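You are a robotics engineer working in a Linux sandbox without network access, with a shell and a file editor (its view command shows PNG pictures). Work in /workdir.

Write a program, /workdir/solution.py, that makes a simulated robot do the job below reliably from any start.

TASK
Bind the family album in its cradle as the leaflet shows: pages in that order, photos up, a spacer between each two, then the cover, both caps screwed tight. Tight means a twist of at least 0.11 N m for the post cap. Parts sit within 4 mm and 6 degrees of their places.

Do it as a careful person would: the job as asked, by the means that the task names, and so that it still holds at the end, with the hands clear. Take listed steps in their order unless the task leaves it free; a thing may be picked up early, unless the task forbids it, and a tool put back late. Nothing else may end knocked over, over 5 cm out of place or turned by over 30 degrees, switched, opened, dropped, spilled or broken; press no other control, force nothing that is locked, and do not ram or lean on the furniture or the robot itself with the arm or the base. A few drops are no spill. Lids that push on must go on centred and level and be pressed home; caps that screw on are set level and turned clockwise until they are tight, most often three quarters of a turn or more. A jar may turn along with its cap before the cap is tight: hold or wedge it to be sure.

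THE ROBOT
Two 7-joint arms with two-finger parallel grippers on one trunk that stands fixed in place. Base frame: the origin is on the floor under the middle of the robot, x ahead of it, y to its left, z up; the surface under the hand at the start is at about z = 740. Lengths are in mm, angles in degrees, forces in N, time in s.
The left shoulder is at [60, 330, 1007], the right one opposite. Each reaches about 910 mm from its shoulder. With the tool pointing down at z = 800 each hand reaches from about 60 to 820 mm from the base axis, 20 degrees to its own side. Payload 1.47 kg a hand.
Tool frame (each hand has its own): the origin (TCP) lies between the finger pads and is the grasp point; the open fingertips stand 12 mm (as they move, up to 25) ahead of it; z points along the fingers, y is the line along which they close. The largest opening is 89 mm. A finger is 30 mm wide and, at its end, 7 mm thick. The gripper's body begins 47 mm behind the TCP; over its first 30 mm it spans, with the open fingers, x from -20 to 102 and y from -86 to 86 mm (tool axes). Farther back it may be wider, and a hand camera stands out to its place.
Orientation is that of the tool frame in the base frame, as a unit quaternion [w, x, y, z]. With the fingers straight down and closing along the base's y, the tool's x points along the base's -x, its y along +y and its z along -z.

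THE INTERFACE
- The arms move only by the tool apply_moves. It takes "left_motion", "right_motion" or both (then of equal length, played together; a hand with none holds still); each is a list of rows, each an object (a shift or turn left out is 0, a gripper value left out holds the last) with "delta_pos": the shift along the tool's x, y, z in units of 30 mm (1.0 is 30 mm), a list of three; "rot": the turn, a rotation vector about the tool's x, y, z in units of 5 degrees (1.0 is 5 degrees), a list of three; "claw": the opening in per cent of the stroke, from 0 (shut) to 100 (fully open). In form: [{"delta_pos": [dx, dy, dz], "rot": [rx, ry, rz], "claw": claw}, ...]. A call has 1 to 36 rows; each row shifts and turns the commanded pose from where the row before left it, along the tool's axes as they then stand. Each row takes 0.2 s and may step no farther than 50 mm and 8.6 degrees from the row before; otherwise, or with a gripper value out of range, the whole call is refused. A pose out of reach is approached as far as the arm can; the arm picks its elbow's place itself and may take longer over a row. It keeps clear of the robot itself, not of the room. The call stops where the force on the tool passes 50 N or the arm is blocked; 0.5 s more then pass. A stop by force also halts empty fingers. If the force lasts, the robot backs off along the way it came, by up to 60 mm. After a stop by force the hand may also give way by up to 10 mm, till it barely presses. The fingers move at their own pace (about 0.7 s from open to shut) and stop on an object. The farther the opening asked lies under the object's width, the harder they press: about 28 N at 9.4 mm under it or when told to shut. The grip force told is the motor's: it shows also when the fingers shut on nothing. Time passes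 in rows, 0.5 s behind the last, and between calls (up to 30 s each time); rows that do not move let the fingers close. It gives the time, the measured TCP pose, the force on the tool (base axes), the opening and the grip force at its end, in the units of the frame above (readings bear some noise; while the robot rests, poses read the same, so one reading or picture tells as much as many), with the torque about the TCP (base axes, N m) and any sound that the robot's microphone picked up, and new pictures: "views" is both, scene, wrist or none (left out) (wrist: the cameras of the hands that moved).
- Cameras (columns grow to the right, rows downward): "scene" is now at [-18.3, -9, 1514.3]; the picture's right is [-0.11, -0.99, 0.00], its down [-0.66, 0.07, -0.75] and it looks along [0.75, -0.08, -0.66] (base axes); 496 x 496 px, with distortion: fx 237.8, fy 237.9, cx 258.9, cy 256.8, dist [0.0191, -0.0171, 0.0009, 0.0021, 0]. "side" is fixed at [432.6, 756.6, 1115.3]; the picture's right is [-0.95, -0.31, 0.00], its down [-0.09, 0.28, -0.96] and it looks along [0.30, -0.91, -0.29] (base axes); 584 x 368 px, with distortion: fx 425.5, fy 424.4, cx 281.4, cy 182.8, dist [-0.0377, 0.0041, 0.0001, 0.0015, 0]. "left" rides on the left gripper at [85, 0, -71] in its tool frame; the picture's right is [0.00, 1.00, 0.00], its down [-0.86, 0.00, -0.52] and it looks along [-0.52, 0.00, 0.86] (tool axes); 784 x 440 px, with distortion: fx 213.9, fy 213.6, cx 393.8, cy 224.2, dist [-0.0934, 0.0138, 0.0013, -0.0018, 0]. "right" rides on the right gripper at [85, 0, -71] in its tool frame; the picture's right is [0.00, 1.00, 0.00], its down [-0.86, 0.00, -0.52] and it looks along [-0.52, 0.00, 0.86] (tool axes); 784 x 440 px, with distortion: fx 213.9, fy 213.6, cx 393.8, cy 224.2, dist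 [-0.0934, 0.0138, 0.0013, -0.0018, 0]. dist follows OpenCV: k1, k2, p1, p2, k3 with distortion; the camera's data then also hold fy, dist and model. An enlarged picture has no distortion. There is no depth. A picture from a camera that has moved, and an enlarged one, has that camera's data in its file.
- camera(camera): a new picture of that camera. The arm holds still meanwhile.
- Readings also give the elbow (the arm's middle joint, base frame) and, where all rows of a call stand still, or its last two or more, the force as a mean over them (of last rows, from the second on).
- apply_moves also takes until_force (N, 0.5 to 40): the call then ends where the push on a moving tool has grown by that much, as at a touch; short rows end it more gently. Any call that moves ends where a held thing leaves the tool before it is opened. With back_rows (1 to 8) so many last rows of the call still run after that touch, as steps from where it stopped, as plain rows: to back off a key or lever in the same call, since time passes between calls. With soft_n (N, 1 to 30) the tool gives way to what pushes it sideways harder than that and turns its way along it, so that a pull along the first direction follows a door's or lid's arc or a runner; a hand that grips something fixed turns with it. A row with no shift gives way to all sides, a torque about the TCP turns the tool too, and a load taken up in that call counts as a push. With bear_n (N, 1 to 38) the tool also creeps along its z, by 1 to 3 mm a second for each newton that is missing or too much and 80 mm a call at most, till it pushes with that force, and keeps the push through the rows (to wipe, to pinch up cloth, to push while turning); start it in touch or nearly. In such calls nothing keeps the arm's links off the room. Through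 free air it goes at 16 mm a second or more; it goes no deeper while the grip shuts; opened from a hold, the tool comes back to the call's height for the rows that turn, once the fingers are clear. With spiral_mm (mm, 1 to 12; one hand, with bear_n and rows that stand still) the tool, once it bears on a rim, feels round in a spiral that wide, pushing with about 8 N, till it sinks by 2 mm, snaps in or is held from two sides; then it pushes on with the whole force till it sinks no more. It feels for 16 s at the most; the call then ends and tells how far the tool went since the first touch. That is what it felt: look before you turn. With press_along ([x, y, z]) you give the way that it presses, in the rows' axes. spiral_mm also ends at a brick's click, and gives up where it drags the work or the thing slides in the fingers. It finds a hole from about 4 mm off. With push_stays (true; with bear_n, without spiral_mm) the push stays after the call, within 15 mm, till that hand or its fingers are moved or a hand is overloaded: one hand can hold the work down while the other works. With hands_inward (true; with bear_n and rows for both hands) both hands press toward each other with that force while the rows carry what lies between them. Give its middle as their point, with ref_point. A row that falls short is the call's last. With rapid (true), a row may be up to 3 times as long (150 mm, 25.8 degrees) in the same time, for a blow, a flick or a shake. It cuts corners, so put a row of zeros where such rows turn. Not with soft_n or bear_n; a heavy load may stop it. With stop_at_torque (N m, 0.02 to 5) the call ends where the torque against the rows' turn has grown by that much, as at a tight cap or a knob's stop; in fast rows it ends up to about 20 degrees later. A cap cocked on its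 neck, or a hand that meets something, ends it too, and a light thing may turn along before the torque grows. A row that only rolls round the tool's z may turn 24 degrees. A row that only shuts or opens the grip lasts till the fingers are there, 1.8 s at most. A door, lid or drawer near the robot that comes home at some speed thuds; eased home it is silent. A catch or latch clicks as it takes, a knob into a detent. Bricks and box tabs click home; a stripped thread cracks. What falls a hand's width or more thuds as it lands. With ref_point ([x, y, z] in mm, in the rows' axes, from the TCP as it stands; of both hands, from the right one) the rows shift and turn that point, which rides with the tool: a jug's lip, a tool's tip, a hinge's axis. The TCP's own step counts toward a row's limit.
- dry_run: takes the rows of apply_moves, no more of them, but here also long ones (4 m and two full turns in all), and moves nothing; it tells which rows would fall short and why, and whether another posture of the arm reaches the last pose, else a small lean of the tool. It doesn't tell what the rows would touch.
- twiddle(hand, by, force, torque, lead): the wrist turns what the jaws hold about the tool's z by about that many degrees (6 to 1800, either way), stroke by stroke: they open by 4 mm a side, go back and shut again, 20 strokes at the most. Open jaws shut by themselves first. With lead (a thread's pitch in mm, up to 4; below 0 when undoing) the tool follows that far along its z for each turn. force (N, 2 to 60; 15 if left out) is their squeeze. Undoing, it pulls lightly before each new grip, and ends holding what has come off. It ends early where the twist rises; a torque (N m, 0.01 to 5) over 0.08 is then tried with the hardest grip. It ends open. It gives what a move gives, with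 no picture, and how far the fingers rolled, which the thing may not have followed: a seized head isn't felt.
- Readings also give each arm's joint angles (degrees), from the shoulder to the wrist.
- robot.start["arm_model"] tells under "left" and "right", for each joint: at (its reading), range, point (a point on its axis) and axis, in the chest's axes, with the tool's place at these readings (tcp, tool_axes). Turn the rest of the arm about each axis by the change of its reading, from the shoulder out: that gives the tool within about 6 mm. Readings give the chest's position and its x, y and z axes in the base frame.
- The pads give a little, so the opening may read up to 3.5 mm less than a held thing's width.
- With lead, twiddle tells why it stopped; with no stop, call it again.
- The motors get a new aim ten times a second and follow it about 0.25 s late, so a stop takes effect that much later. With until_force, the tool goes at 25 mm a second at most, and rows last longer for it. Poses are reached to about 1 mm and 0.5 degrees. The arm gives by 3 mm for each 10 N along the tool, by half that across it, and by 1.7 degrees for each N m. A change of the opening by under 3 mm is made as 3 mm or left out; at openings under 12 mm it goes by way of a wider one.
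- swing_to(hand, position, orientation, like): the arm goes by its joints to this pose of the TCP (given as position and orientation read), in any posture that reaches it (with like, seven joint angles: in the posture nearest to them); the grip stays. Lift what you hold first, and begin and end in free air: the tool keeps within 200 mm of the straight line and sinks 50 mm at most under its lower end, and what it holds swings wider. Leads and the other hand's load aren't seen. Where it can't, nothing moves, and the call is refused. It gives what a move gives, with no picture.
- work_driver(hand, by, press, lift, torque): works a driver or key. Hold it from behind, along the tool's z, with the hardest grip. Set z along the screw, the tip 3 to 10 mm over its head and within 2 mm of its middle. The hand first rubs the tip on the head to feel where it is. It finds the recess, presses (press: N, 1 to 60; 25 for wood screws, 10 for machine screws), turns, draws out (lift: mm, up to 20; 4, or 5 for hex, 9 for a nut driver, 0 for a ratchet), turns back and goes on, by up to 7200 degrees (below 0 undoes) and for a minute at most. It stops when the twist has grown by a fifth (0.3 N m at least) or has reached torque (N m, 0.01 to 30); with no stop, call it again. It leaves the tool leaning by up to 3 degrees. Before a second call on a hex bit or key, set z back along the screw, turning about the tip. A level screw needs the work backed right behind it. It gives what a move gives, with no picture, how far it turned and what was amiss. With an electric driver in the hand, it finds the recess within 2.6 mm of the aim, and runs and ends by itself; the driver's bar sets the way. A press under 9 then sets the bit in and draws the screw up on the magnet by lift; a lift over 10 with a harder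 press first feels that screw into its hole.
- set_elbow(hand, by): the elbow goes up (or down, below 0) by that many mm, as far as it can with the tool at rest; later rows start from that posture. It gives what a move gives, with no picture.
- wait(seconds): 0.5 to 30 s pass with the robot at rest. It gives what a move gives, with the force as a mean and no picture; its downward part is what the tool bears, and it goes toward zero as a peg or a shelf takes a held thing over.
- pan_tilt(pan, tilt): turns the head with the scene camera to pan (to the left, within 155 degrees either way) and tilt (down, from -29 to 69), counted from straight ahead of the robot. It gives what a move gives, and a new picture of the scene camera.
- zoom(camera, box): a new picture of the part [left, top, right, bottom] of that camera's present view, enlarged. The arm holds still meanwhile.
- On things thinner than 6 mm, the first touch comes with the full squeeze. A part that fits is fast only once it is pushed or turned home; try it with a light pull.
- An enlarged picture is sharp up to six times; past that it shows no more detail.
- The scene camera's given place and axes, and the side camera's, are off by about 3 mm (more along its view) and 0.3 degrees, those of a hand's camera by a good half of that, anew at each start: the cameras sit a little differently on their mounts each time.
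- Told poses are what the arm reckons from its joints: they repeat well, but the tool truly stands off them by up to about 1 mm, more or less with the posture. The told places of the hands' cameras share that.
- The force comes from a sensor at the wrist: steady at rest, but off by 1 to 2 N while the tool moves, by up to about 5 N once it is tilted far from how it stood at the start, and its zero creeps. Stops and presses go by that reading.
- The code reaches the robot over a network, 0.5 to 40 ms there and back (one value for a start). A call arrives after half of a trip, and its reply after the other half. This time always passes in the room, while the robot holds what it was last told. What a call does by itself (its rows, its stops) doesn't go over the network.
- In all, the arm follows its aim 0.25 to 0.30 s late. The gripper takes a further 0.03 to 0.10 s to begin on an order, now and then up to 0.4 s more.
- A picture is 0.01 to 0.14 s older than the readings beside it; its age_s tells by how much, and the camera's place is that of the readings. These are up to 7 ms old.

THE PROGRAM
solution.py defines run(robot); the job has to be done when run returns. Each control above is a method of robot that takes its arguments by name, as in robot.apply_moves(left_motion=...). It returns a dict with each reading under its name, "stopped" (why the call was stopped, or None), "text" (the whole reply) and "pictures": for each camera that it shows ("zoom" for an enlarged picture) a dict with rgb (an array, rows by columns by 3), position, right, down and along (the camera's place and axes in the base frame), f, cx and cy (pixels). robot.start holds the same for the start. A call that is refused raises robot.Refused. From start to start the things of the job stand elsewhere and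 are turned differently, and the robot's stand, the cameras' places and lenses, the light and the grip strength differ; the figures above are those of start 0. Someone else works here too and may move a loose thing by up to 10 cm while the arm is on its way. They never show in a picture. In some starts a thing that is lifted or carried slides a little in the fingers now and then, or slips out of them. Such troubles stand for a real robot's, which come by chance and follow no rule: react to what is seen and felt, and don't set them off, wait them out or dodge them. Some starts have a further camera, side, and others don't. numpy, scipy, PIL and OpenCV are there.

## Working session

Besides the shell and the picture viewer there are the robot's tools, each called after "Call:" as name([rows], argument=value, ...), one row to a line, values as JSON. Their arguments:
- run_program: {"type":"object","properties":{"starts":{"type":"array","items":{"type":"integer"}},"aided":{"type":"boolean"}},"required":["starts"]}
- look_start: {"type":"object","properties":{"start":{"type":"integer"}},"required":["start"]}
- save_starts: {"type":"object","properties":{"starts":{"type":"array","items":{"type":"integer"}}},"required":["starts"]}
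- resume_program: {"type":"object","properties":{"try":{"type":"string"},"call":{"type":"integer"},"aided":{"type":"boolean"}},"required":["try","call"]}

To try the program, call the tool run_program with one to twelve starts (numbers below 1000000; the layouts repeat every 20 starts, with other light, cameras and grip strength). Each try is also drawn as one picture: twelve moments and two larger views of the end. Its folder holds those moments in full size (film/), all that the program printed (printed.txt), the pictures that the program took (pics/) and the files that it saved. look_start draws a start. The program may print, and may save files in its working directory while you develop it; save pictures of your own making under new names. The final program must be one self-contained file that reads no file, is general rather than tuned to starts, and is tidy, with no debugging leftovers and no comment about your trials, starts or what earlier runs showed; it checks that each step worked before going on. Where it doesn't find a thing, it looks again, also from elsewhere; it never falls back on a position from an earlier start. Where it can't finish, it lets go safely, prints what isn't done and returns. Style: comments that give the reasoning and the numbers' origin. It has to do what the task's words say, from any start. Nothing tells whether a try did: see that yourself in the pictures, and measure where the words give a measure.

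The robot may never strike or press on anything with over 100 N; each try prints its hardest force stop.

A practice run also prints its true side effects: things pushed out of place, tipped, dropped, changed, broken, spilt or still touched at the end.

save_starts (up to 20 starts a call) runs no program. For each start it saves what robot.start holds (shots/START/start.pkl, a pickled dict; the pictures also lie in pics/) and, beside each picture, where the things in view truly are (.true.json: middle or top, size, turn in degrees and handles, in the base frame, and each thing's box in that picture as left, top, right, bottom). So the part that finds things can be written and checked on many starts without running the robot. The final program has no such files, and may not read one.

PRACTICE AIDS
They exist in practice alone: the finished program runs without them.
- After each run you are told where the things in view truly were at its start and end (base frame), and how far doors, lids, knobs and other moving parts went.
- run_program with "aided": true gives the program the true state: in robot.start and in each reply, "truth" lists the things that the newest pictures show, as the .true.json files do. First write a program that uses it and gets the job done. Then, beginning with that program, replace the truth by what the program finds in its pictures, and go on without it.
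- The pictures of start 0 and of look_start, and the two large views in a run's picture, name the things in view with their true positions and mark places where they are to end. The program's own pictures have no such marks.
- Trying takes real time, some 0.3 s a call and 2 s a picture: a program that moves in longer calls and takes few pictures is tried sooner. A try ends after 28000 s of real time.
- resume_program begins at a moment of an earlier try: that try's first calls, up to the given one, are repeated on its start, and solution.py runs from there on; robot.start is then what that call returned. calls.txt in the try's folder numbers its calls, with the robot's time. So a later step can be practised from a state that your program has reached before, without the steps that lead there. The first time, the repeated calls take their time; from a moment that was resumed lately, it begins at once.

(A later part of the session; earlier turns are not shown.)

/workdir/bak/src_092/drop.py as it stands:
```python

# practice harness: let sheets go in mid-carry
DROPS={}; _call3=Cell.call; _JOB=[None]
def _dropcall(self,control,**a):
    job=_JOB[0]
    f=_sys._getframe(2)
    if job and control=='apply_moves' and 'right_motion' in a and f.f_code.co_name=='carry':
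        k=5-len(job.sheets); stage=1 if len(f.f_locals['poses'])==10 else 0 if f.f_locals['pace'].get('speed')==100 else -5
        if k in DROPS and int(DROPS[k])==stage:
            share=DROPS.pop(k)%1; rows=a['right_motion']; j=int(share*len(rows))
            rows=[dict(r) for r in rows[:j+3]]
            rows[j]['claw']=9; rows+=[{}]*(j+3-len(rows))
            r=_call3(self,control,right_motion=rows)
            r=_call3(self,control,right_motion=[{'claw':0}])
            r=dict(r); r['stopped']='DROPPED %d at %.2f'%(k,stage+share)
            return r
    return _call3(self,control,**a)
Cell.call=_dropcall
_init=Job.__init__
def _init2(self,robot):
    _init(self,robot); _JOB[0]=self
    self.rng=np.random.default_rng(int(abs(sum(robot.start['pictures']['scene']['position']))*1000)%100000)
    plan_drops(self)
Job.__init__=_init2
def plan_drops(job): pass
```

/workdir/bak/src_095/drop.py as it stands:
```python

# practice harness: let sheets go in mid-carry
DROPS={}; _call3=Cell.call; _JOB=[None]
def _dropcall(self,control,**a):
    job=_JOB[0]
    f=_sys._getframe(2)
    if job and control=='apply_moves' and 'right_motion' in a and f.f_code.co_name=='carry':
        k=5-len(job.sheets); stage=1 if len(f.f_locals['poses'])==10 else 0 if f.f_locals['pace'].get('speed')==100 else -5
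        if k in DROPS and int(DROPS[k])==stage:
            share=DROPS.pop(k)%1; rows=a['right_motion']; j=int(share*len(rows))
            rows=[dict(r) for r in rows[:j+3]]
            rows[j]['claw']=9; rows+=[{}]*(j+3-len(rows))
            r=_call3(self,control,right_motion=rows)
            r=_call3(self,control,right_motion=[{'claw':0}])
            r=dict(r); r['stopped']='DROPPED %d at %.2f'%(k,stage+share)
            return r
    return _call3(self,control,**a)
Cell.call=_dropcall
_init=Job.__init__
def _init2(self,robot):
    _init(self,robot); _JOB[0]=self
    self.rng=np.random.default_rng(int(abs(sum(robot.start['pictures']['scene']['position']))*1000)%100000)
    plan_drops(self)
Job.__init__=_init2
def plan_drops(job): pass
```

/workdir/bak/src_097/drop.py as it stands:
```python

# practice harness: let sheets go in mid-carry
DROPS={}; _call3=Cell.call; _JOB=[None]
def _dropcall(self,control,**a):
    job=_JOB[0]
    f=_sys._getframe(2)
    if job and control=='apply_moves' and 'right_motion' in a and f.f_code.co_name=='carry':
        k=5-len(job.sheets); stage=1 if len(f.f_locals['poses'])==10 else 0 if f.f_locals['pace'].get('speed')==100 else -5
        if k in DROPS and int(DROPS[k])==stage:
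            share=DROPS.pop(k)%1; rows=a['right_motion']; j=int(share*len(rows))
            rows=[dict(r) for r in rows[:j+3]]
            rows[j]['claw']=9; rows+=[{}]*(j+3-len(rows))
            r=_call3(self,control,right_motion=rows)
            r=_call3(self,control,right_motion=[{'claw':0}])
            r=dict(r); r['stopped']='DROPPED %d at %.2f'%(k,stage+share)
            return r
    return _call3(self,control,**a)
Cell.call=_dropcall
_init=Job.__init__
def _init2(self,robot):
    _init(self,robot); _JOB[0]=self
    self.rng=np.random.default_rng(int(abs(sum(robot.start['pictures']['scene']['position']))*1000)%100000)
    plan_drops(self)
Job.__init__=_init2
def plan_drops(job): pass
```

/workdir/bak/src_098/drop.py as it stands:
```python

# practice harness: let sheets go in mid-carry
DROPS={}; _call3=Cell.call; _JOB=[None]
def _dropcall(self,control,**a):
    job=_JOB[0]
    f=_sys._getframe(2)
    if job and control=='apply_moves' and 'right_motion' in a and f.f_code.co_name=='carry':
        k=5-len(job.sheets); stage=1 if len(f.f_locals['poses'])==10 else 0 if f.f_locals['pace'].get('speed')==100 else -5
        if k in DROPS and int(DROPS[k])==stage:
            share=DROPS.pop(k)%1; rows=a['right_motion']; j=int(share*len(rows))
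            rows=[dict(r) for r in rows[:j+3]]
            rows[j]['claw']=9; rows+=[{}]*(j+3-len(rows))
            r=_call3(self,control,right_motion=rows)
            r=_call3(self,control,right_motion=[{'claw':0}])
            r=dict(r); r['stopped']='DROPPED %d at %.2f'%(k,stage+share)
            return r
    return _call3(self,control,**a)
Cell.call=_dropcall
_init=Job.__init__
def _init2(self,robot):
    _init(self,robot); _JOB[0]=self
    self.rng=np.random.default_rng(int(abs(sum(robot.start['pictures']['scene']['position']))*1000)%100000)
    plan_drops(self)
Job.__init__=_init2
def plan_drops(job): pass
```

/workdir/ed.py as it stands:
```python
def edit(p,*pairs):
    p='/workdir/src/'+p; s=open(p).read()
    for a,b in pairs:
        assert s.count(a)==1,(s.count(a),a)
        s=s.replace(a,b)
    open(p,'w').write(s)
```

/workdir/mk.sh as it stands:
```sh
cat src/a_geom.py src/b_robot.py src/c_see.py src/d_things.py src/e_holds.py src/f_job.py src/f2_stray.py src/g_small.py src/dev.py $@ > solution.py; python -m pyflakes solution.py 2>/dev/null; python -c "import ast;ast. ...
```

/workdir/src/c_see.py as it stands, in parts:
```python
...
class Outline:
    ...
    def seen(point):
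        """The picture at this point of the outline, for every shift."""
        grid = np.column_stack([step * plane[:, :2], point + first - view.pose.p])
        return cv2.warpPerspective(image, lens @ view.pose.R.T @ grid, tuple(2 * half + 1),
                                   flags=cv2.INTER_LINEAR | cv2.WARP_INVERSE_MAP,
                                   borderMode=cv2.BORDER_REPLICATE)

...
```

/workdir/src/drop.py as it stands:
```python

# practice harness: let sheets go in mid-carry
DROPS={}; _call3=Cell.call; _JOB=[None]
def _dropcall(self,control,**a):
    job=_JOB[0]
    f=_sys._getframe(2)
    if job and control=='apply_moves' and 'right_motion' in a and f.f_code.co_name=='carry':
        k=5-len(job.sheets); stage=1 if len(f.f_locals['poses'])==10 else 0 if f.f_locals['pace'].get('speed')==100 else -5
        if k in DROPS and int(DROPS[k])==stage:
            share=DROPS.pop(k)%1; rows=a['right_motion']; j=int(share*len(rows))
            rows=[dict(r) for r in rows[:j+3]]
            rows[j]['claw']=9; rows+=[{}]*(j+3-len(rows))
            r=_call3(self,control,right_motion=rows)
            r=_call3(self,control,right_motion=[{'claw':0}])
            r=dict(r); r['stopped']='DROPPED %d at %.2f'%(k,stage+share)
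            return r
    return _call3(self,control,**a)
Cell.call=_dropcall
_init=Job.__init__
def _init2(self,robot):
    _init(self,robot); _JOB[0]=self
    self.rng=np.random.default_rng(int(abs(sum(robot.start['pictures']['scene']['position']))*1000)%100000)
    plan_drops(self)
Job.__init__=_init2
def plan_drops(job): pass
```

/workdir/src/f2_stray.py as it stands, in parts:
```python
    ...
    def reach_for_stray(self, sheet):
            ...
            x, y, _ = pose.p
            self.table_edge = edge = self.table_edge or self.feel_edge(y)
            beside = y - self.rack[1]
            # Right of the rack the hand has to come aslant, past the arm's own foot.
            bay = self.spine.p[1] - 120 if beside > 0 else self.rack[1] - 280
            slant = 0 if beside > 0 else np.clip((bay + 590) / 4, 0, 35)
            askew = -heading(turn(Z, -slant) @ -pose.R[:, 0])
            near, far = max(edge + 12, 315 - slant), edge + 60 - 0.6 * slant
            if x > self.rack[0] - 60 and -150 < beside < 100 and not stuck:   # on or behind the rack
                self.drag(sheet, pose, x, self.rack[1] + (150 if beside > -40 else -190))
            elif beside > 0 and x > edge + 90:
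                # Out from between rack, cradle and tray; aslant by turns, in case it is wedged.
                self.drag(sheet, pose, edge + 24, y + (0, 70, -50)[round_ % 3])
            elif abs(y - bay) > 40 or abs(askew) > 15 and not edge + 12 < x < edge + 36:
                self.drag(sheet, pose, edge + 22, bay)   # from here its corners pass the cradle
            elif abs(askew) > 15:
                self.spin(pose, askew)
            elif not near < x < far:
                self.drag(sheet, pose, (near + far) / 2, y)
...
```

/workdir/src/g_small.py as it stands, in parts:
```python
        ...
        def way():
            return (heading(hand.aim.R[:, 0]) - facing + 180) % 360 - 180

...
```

```bash
cd /workdir && python - <<'EOF'
from ed import edit
edit('f2_stray.py',
('''            if x > self.rack[0] - 60 and -150 < beside < 100 and not stuck:   # on or behind the rack
''','''            if x > self.rack[0] - 60 and -150 < beside < 100 and not stuck:
                # On or behind the rack: out to the side, where no sheet stands in the way.
'''))
EOF
cat > src/x18.py <<'EOF'
def plan_drops(job):
    r=job.rng; k=int(r.integers(5)); DROPS[k]=float(r.uniform(0.55,1.85))
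    print('plan',DROPS); job.last=k
    att=job.attempt
    def attempt(name,step):
        if 5-len(job.sheets)>k: print('LAID'); return False
        return att(name,step)
    job.attempt=attempt
    import builtins; seen=set()
    def once(*a):
        s=' '.join(map(str,a))
        if s not in seen and not s.startswith('Not done'): seen.add(s); builtins.print(s[:110])
    globals()['print']=once
EOF
sh mk.sh src/drop.py src/x18.py
```

```text
(no output)
```

Call:
run_program(starts=[521,522,523,525,529,530,531,532,533,534,535,536])

```text
start 521: the program ran to its end; ended at 12 s after 8 calls; force stops 0; side effects: none; picture: runs/100_start521/film.png
truly, at the start (base frame, mm): album page middle [492.0, -317.0, 840.0], turned -5.0 degrees; spacer strip middle [559.0, 284.0, 756.0], turned -94.0 degrees; album page middle [576.0, -324.0, 840.0], turned -5.0 degrees; spacer strip middle [555.0, 229.0, 756.0], turned -94.0 degrees; album page middle [451.0, -313.0, 840.0], turned -5.0 degrees; spacer strip middle [551.0, 174.0, 756.0], turned -94.0 degrees; album page middle [536.0, -321.0, 840.0], turned -5.0 degrees; album cover middle [612.0, -327.0, 840.0], turned 174.0 degrees; post cap middle [468.0, 271.0, 750.0], turned 86.0 degrees; post cap middle [463.0, 201.0, 750.0], turned 86.0 degrees; album back middle [560.0, -30.0, 800.0], turned -90.0 degrees; binding cradle middle [560.0, -30.0, 765.0], turned -90.0 degrees; binding tray middle [533.0, 231.0, 747.0], turned -94.0 degrees; page rack middle [529.0, -320.0, 758.0], turned -95.0 degrees; album leaflet middle [857.0, 75.0, 873.0], turned -84.0 degrees
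truly, at the end (base frame, mm): album page middle [492.0, -317.0, 840.0], turned -5.0 degrees; spacer strip middle [559.0, 284.0, 756.0], turned -94.0 degrees; album page middle [576.0, -324.0, 840.0], turned -5.0 degrees; spacer strip middle [555.0, 229.0, 756.0], turned -94.0 degrees; album page middle [451.0, -313.0, 840.0], turned -5.0 degrees; spacer strip middle [551.0, 174.0, 756.0], turned -94.0 degrees; album page middle [536.0, -321.0, 840.0], turned -5.0 degrees; album cover middle [612.0, -327.0, 840.0], turned 174.0 degrees; post cap middle [468.0, 271.0, 750.0], turned 86.0 degrees; post cap middle [463.0, 201.0, 750.0], turned 86.0 degrees; page rack middle [529.0, -320.0, 758.0], turned -95.0 degrees
plan {4: 1.543544222696359}
LAID

start 522: the program ran to its end; ended at 14 s after 8 calls; force stops 0; side effects: none; picture: runs/100_start522/film.png
truly, at the start (base frame, mm): album page middle [430.0, -271.0, 840.0], turned -9.0 degrees; spacer strip middle [522.0, 335.0, 756.0], turned -90.0 degrees; album page middle [513.0, -285.0, 840.0], turned -9.0 degrees; spacer strip middle [522.0, 280.0, 756.0], turned -90.0 degrees; album page middle [389.0, -264.0, 840.0], turned -9.0 degrees; spacer strip middle [522.0, 225.0, 756.0], turned -90.0 degrees; album page middle [473.0, -279.0, 840.0], turned -9.0 degrees; album cover middle [548.0, -291.0, 840.0], turned 170.0 degrees; post cap middle [432.0, 315.0, 750.0], turned 90.0 degrees; post cap middle [432.0, 245.0, 750.0], turned 90.0 degrees; album back middle [510.0, 20.0, 800.0], turned -90.0 degrees; binding cradle middle [510.0, 20.0, 765.0], turned -90.0 degrees; binding tray middle [500.0, 280.0, 747.0], turned -90.0 degrees; page rack middle [466.0, -277.0, 758.0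], turned -99.0 degrees; album leaflet middle [790.0, 53.0, 873.0], turned -106.0 degrees
truly, at the end (base frame, mm): album page middle [430.0, -271.0, 840.0], turned -9.0 degrees; spacer strip middle [522.0, 335.0, 756.0], turned -90.0 degrees; album page middle [513.0, -285.0, 840.0], turned -9.0 degrees; spacer strip middle [522.0, 280.0, 756.0], turned -90.0 degrees; album page middle [389.0, -264.0, 840.0], turned -9.0 degrees; spacer strip middle [522.0, 225.0, 756.0], turned -90.0 degrees; album page middle [473.0, -279.0, 840.0], turned -9.0 degrees; album cover middle [548.0, -291.0, 840.0], turned 170.0 degrees; post cap middle [432.0, 315.0, 750.0], turned 90.0 degrees; post cap middle [432.0, 245.0, 750.0], turned 90.0 degrees; page rack middle [466.0, -277.0, 758.0], turned -99.0 degrees; binding tray middle [500.0, 280.0, 747.0], turned -90.0 degrees
plan {0: 1.5682791803101659}
LAID

start 523: the program ran to its end; ended at 12 s after 8 calls; force stops 0; side effects: none; picture: runs/100_start523/film.png
truly, at the start (base frame, mm): album page middle [493.0, -164.0, 840.0], turned -10.0 degrees; spacer strip middle [572.0, 435.0, 756.0], turned -90.0 degrees; album page middle [576.0, -178.0, 840.0], turned -10.0 degrees; spacer strip middle [572.0, 380.0, 756.0], turned -90.0 degrees; album page middle [452.0, -156.0, 840.0], turned -10.0 degrees; spacer strip middle [572.0, 325.0, 756.0], turned -90.0 degrees; album page middle [536.0, -171.0, 840.0], turned -10.0 degrees; album cover middle [611.0, -184.0, 840.0], turned 169.0 degrees; post cap middle [482.0, 415.0, 750.0], turned 90.0 degrees; post cap middle [482.0, 345.0, 750.0], turned 90.0 degrees; album back middle [560.0, 120.0, 800.0], turned -90.0 degrees; binding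 cradle middle [560.0, 120.0, 765.0], turned -90.0 degrees; page rack middle [529.0, -170.0, 758.0], turned -100.0 degrees; binding tray middle [550.0, 380.0, 747.0], turned -90.0 degrees
truly, at the end (base frame, mm): album page middle [493.0, -164.0, 840.0], turned -10.0 degrees; spacer strip middle [572.0, 435.0, 756.0], turned -90.0 degrees; album page middle [576.0, -178.0, 840.0], turned -10.0 degrees; spacer strip middle [572.0, 380.0, 756.0], turned -90.0 degrees; album page middle [452.0, -156.0, 840.0], turned -10.0 degrees; spacer strip middle [572.0, 325.0, 756.0], turned -90.0 degrees; album page middle [536.0, -171.0, 840.0], turned -10.0 degrees; album cover middle [611.0, -184.0, 840.0], turned 169.0 degrees; post cap middle [482.0, 415.0, 750.0], turned 90.0 degrees; post cap middle [482.0, 345.0, 750.0], turned 90.0 degrees; binding tray middle [550.0, 380.0, 747.0], turned -90.0 degrees
plan {0: 0.9831353740953386}
LAID

start 525: the program ran to its end; ended at 13 s after 8 calls; force stops 0; side effects: none; picture: runs/100_start525/film.png
truly, at the start (base frame, mm): album page middle [546.0, -373.0, 840.0], turned 1.0 degrees; spacer strip middle [602.0, 232.0, 756.0], turned -93.0 degrees; album page middle [630.0, -371.0, 840.0], turned 1.0 degrees; spacer strip middle [599.0, 177.0, 756.0], turned -93.0 degrees; album page middle [504.0, -374.0, 840.0], turned 1.0 degrees; spacer strip middle [597.0, 123.0, 756.0], turned -93.0 degrees; album page middle [589.0, -372.0, 840.0], turned 1.0 degrees; album cover middle [665.0, -370.0, 840.0], turned -179.0 degrees; post cap middle [498.0, 205.0, 750.0], turned 91.0 degrees; post cap middle [505.0, 135.0, 750.0], turned -169.0 degrees; page rack middle [582.0, -372.0, 758.0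], turned -89.0 degrees; album back middle [610.0, -80.0, 800.0], turned -90.0 degrees; binding cradle middle [610.0, -80.0, 765.0], turned -90.0 degrees
truly, at the end (base frame, mm): album page middle [546.0, -373.0, 840.0], turned 1.0 degrees; spacer strip middle [602.0, 232.0, 756.0], turned -93.0 degrees; album page middle [630.0, -371.0, 840.0], turned 1.0 degrees; spacer strip middle [599.0, 177.0, 756.0], turned -93.0 degrees; album page middle [504.0, -374.0, 840.0], turned 1.0 degrees; spacer strip middle [597.0, 123.0, 756.0], turned -93.0 degrees; album page middle [589.0, -372.0, 840.0], turned 1.0 degrees; album cover middle [665.0, -370.0, 840.0], turned -179.0 degrees; post cap middle [498.0, 205.0, 750.0], turned 91.0 degrees; post cap middle [505.0, 135.0, 750.0], turned -169.0 degrees; page rack middle [582.0, -372.0, 758.0], turned -89.0 degrees
plan {3: 1.320213906854665}
LAID

start 529: the program ran to its end; ended at 12 s after 8 calls; force stops 0; side effects: none; picture: runs/100_start529/film.png
truly, at the start (base frame, mm): album page middle [445.0, -256.0, 840.0], turned -4.0 degrees; spacer strip middle [560.0, 331.0, 756.0], turned -101.0 degrees; album page middle [529.0, -263.0, 840.0], turned -4.0 degrees; spacer strip middle [549.0, 277.0, 756.0], turned -101.0 degrees; album page middle [403.0, -253.0, 840.0], turned -4.0 degrees; spacer strip middle [539.0, 223.0, 756.0], turned -101.0 degrees; album page middle [489.0, -260.0, 840.0], turned -4.0 degrees; album cover middle [565.0, -266.0, 840.0], turned 175.0 degrees; post cap middle [467.0, 328.0, 750.0], turned 79.0 degrees; post cap middle [455.0, 259.0, 750.0], turned 79.0 degrees; album back middle [510.0, 20.0, 800.0], turned -90.0 degrees; binding cradle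 middle [510.0, 20.0, 765.0], turned -90.0 degrees; page rack middle [481.0, -259.0, 758.0], turned -94.0 degrees; binding tray middle [528.0, 281.0, 747.0], turned -101.0 degrees
truly, at the end (base frame, mm): album page middle [445.0, -256.0, 840.0], turned -4.0 degrees; spacer strip middle [560.0, 331.0, 756.0], turned -101.0 degrees; album page middle [529.0, -263.0, 840.0], turned -4.0 degrees; spacer strip middle [549.0, 277.0, 756.0], turned -101.0 degrees; album page middle [403.0, -253.0, 840.0], turned -4.0 degrees; spacer strip middle [539.0, 223.0, 756.0], turned -101.0 degrees; album page middle [489.0, -260.0, 840.0], turned -4.0 degrees; album cover middle [565.0, -266.0, 840.0], turned 175.0 degrees; post cap middle [467.0, 328.0, 750.0], turned 79.0 degrees; post cap middle [455.0, 259.0, 750.0], turned 79.0 degrees; page rack middle [481.0, -259.0, 758.0], turned -94.0 degrees
plan {1: 1.494107409509655}
LAID

start 530: the program ran to its end; ended at 12 s after 8 calls; force stops 0; side effects: none; picture: runs/100_start530/film.png
truly, at the start (base frame, mm): album page middle [488.0, -243.0, 840.0], turned 17.0 degrees; spacer strip middle [544.0, 378.0, 756.0], turned -94.0 degrees; album page middle [568.0, -219.0, 840.0], turned 17.0 degrees; spacer strip middle [540.0, 323.0, 756.0], turned -94.0 degrees; album page middle [447.0, -255.0, 840.0], turned 17.0 degrees; spacer strip middle [537.0, 268.0, 756.0], turned -94.0 degrees; album page middle [529.0, -231.0, 840.0], turned 17.0 degrees; album cover middle [602.0, -209.0, 840.0], turned -164.0 degrees; post cap middle [453.0, 364.0, 750.0], turned 86.0 degrees; post cap middle [448.0, 294.0, 750.0], turned 86.0 degrees; album back middle [560.0, 70.0, 800.0], turned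 -90.0 degrees; binding cradle middle [560.0, 70.0, 765.0], turned -90.0 degrees; page rack middle [522.0, -233.0, 758.0], turned -73.0 degrees; binding tray middle [518.0, 325.0, 747.0], turned -94.0 degrees; album leaflet middle [855.0, 184.0, 873.0], turned -90.0 degrees
truly, at the end (base frame, mm): album page middle [488.0, -243.0, 840.0], turned 17.0 degrees; spacer strip middle [544.0, 378.0, 756.0], turned -94.0 degrees; album page middle [568.0, -219.0, 840.0], turned 17.0 degrees; spacer strip middle [540.0, 323.0, 756.0], turned -94.0 degrees; album page middle [447.0, -255.0, 840.0], turned 17.0 degrees; spacer strip middle [537.0, 268.0, 756.0], turned -94.0 degrees; album page middle [529.0, -231.0, 840.0], turned 17.0 degrees; album cover middle [602.0, -209.0, 840.0], turned -164.0 degrees; post cap middle [453.0, 364.0, 750.0], turned 86.0 degrees; post cap middle [448.0, 294.0, 750.0], turned 86.0 degrees; binding tray middle [518.0, 325.0, 747.0], turned -94.0 degrees
plan {4: 1.5287177143698967}
LAID

start 531: the program ran to its end; ended at 12 s after 8 calls; force stops 0; side effects: none; picture: runs/100_start531/film.png
truly, at the start (base frame, mm): album page middle [483.0, -146.0, 840.0], turned -1.0 degrees; spacer strip middle [557.0, 434.0, 756.0], turned -93.0 degrees; album page middle [567.0, -147.0, 840.0], turned -1.0 degrees; spacer strip middle [554.0, 379.0, 756.0], turned -93.0 degrees; album page middle [441.0, -145.0, 840.0], turned -1.0 degrees; spacer strip middle [551.0, 325.0, 756.0], turned -93.0 degrees; album page middle [526.0, -146.0, 840.0], turned -1.0 degrees; album cover middle [602.0, -148.0, 840.0], turned 178.0 degrees; post cap middle [451.0, 433.0, 750.0], turned -115.0 degrees; post cap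 middle [462.0, 349.0, 750.0], turned 87.0 degrees; album back middle [560.0, 120.0, 800.0], turned -90.0 degrees; binding cradle middle [560.0, 120.0, 765.0], turned -90.0 degrees; binding tray middle [532.0, 381.0, 747.0], turned -93.0 degrees; page rack middle [519.0, -146.0, 758.0], turned -91.0 degrees
truly, at the end (base frame, mm): album page middle [483.0, -146.0, 840.0], turned -1.0 degrees; spacer strip middle [557.0, 434.0, 756.0], turned -93.0 degrees; album page middle [567.0, -147.0, 840.0], turned -1.0 degrees; spacer strip middle [554.0, 379.0, 756.0], turned -93.0 degrees; album page middle [441.0, -145.0, 840.0], turned -1.0 degrees; spacer strip middle [551.0, 325.0, 756.0], turned -93.0 degrees; album page middle [526.0, -146.0, 840.0], turned -1.0 degrees; album cover middle [602.0, -148.0, 840.0], turned 178.0 degrees; post cap middle [451.0, 433.0, 750.0], turned -115.0 degrees; post cap middle [462.0, 349.0, 750.0], turned 87.0 degrees; binding tray middle [532.0, 381.0, 747.0], turned -93.0 degrees
plan {3: 1.7912988068671178}
LAID

start 532: the program ran to its end; ended at 12 s after 8 calls; force stops 0; side effects: none; picture: runs/100_start532/film.png
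truly, at the start (base frame, mm): album page middle [510.0, -208.0, 840.0], turned -20.0 degrees; spacer strip middle [571.0, 371.0, 756.0], turned -106.0 degrees; album page middle [589.0, -237.0, 840.0], turned -20.0 degrees; spacer strip middle [556.0, 318.0, 756.0], turned -106.0 degrees; album page middle [471.0, -193.0, 840.0], turned -20.0 degrees; spacer strip middle [541.0, 265.0, 756.0], turned -106.0 degrees; album page middle [551.0, -223.0, 840.0], turned -20.0 degrees; album cover middle [622.0, -249.0, 840.0], turned 159.0 degrees; post cap middle [461.0, 358.0, 750.0], turned 148.0 degrees; post cap middle [460.0, 308.0, 750.0], turned 74.0 degrees; album back middle [560.0, 70.0, 800.0], turned -90.0 degrees; page rack middle [544.0, -220.0, 758.0], turned -110.0 degrees; binding cradle middle [560.0, 70.0, 765.0], turned -90.0 degrees
truly, at the end (base frame, mm): album page middle [510.0, -208.0, 840.0], turned -20.0 degrees; spacer strip middle [571.0, 371.0, 756.0], turned -106.0 degrees; album page middle [589.0, -237.0, 840.0], turned -20.0 degrees; spacer strip middle [556.0, 318.0, 756.0], turned -106.0 degrees; album page middle [471.0, -193.0, 840.0], turned -20.0 degrees; spacer strip middle [541.0, 265.0, 756.0], turned -106.0 degrees; album page middle [551.0, -223.0, 840.0], turned -20.0 degrees; album cover middle [622.0, -249.0, 840.0], turned 159.0 degrees; post cap middle [461.0, 358.0, 750.0], turned 148.0 degrees; post cap middle [460.0, 308.0, 750.0], turned 74.0 degrees; binding tray middle [535.0, 324.0, 747.0], turned -106.0 degrees
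plan {1: 1.6981236258036012}
LAID

start 533: the program ran to its end; ended at 13 s after 8 calls; force stops 0; side effects: none; picture: runs/100_start533/film.png
truly, at the start (base frame, mm): album page middle [627.0, -202.0, 840.0], turned 3.0 degrees; spacer strip middle [784.0, 367.0, 756.0], turned -114.0 degrees; album page middle [711.0, -198.0, 840.0], turned 3.0 degrees; spacer strip middle [762.0, 316.0, 756.0], turned -114.0 degrees; album page middle [585.0, -204.0, 840.0], turned 3.0 degrees; spacer strip middle [740.0, 266.0, 756.0], turned -114.0 degrees; album page middle [670.0, -200.0, 840.0], turned 3.0 degrees; album cover middle [746.0, -197.0, 840.0], turned -178.0 degrees; post cap middle [694.0, 384.0, 750.0], turned 66.0 degrees; post cap middle [666.0, 320.0, 750.0], turned 66.0 degrees
truly, at the end (base frame, mm): album page middle [627.0, -202.0, 840.0], turned 3.0 degrees; spacer strip middle [784.0, 367.0, 756.0], turned -114.0 degrees; album page middle [711.0, -198.0, 840.0], turned 3.0 degrees; spacer strip middle [762.0, 316.0, 756.0], turned -114.0 degrees; album page middle [585.0, -204.0, 840.0], turned 3.0 degrees; spacer strip middle [740.0, 266.0, 756.0], turned -114.0 degrees; album page middle [670.0, -200.0, 840.0], turned 3.0 degrees; album cover middle [746.0, -197.0, 840.0], turned -178.0 degrees; post cap middle [694.0, 384.0, 750.0], turned 66.0 degrees; post cap middle [666.0, 320.0, 750.0], turned 66.0 degrees
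plan {1: 1.8374254244979957}
LAID

start 534: the program ran to its end; ended at 12 s after 8 calls; force stops 0; side effects: none; picture: runs/100_start534/film.png
truly, at the start (base frame, mm): album page middle [548.0, -226.0, 840.0], turned 0.0 degrees; spacer strip middle [625.0, 385.0, 756.0], turned -97.0 degrees; album page middle [632.0, -226.0, 840.0], turned 0.0 degrees; spacer strip middle [618.0, 330.0, 756.0], turned -97.0 degrees; album page middle [506.0, -226.0, 840.0], turned 0.0 degrees; spacer strip middle [612.0, 275.0, 756.0], turned -97.0 degrees; album page middle [591.0, -226.0, 840.0], turned 0.0 degrees; album cover middle [667.0, -226.0, 840.0], turned 179.0 degrees; post cap middle [533.0, 375.0, 750.0], turned 83.0 degrees; post cap middle [525.0, 306.0, 750.0], turned 83.0 degrees; album back middle [610.0, 70.0, 800.0], turned -90.0 degrees; binding cradle middle [610.0, 70.0, 765.0], turned -90.0 degrees; binding tray middle [597.0, 333.0, 747.0], turned -97.0 degrees; page rack middle [584.0, -226.0, 758.0], turned -90.0 degrees
truly, at the end (base frame, mm): album page middle [548.0, -226.0, 840.0], turned 0.0 degrees; spacer strip middle [625.0, 385.0, 756.0], turned -97.0 degrees; album page middle [632.0, -226.0, 840.0], turned 0.0 degrees; spacer strip middle [618.0, 330.0, 756.0], turned -97.0 degrees; album page middle [506.0, -226.0, 840.0], turned 0.0 degrees; spacer strip middle [612.0, 275.0, 756.0], turned -97.0 degrees; album page middle [591.0, -226.0, 840.0], turned 0.0 degrees; album cover middle [667.0, -226.0, 840.0], turned 179.0 degrees; post cap middle [533.0, 375.0, 750.0], turned 83.0 degrees; post cap middle [525.0, 306.0, 750.0], turned 83.0 degrees
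plan {1: 0.8558264005690615}
LAID

start 535: the program ran to its end; ended at 14 s after 8 calls; force stops 0; side effects: none; picture: runs/100_start535/film.png
truly, at the start (base frame, mm): album page middle [485.0, -277.0, 840.0], turned 0.0 degrees; spacer strip middle [629.0, 318.0, 756.0], turned -98.0 degrees; album page middle [569.0, -277.0, 840.0], turned 0.0 degrees; spacer strip middle [622.0, 264.0, 756.0], turned -98.0 degrees; album page middle [443.0, -277.0, 840.0], turned 0.0 degrees; spacer strip middle [614.0, 209.0, 756.0], turned -98.0 degrees; album page middle [528.0, -277.0, 840.0], turned 0.0 degrees; album cover middle [604.0, -277.0, 840.0], turned 179.0 degrees; post cap middle [537.0, 311.0, 750.0], turned 82.0 degrees; post cap middle [528.0, 241.0, 750.0], turned 82.0 degrees; page rack middle [521.0, -277.0, 758.0], turned -90.0 degrees; album back middle [560.0, 20.0, 800.0], turned -90.0 degrees; binding cradle middle [560.0, 20.0, 765.0], turned -90.0 degrees; checked napkin middle [709.0, -583.0, 760.0], its own corners [[637.0, -534.0, 741.0], [678.0, -643.0, 741.0], [677.0, -619.0, 778.0], [765.0, -462.0, 743.0]], 22% lying open; binding tray middle [600.0, 267.0, 747.0], turned -98.0 degrees
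truly, at the end (base frame, mm): album page middle [485.0, -277.0, 840.0], turned 0.0 degrees; spacer strip middle [629.0, 318.0, 756.0], turned -98.0 degrees; album page middle [569.0, -277.0, 840.0], turned 0.0 degrees; spacer strip middle [622.0, 264.0, 756.0], turned -98.0 degrees; album page middle [443.0, -277.0, 840.0], turned 0.0 degrees; spacer strip middle [614.0, 209.0, 756.0], turned -98.0 degrees; album page middle [528.0, -277.0, 840.0], turned 0.0 degrees; album cover middle [604.0, -277.0, 840.0], turned 179.0 degrees; post cap middle [537.0, 311.0, 750.0], turned 82.0 degrees; post cap middle [528.0, 241.0, 750.0], turned 82.0 degrees; page rack middle [521.0, -277.0, 758.0], turned -90.0 degrees
plan {1: 1.6467418349860887}
LAID

start 536: the program ran to its end; ended at 13 s after 8 calls; force stops 0; side effects: none; picture: runs/100_start536/film.png
truly, at the start (base frame, mm): album page middle [475.0, -338.0, 840.0], turned 22.0 degrees; spacer strip middle [577.0, 278.0, 756.0], turned -103.0 degrees; album page middle [553.0, -306.0, 840.0], turned 22.0 degrees; spacer strip middle [565.0, 225.0, 756.0], turned -103.0 degrees; album page middle [436.0, -354.0, 840.0], turned 22.0 degrees; spacer strip middle [552.0, 171.0, 756.0], turned -103.0 degrees; album page middle [515.0, -321.0, 840.0], turned 22.0 degrees; album cover middle [586.0, -292.0, 840.0], turned -158.0 degrees; post cap middle [485.0, 279.0, 750.0], turned 77.0 degrees; post cap middle [459.0, 227.0, 750.0], turned 143.0 degrees; page rack middle [508.0, -324.0, 758.0], turned -68.0 degrees; album back middle [560.0, -30.0, 800.0], turned -90.0 degrees; binding cradle middle [560.0, -30.0, 765.0], turned -90.0 degrees; binding tray middle [543.0, 230.0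, 747.0], turned -103.0 degrees
truly, at the end (base frame, mm): album page middle [475.0, -338.0, 840.0], turned 22.0 degrees; spacer strip middle [577.0, 278.0, 756.0], turned -103.0 degrees; album page middle [553.0, -306.0, 840.0], turned 22.0 degrees; spacer strip middle [565.0, 225.0, 756.0], turned -103.0 degrees; album page middle [436.0, -354.0, 840.0], turned 22.0 degrees; spacer strip middle [552.0, 171.0, 756.0], turned -103.0 degrees; album page middle [515.0, -321.0, 840.0], turned 22.0 degrees; album cover middle [586.0, -292.0, 840.0], turned -158.0 degrees; post cap middle [485.0, 279.0, 750.0], turned 77.0 degrees; post cap middle [459.0, 227.0, 750.0], turned 143.0 degrees; page rack middle [508.0, -324.0, 758.0], turned -68.0 degrees
plan {0: 0.7732866519457477}
LAID
```

```bash
cd /workdir && sed -i 's/if 5-len(job.sheets)>k: print/if job.top and 5-len(job.sheets)>k: print/' src/x18.py && sh mk.sh src/drop.py src/x18.py
```

```text
(no output)
```

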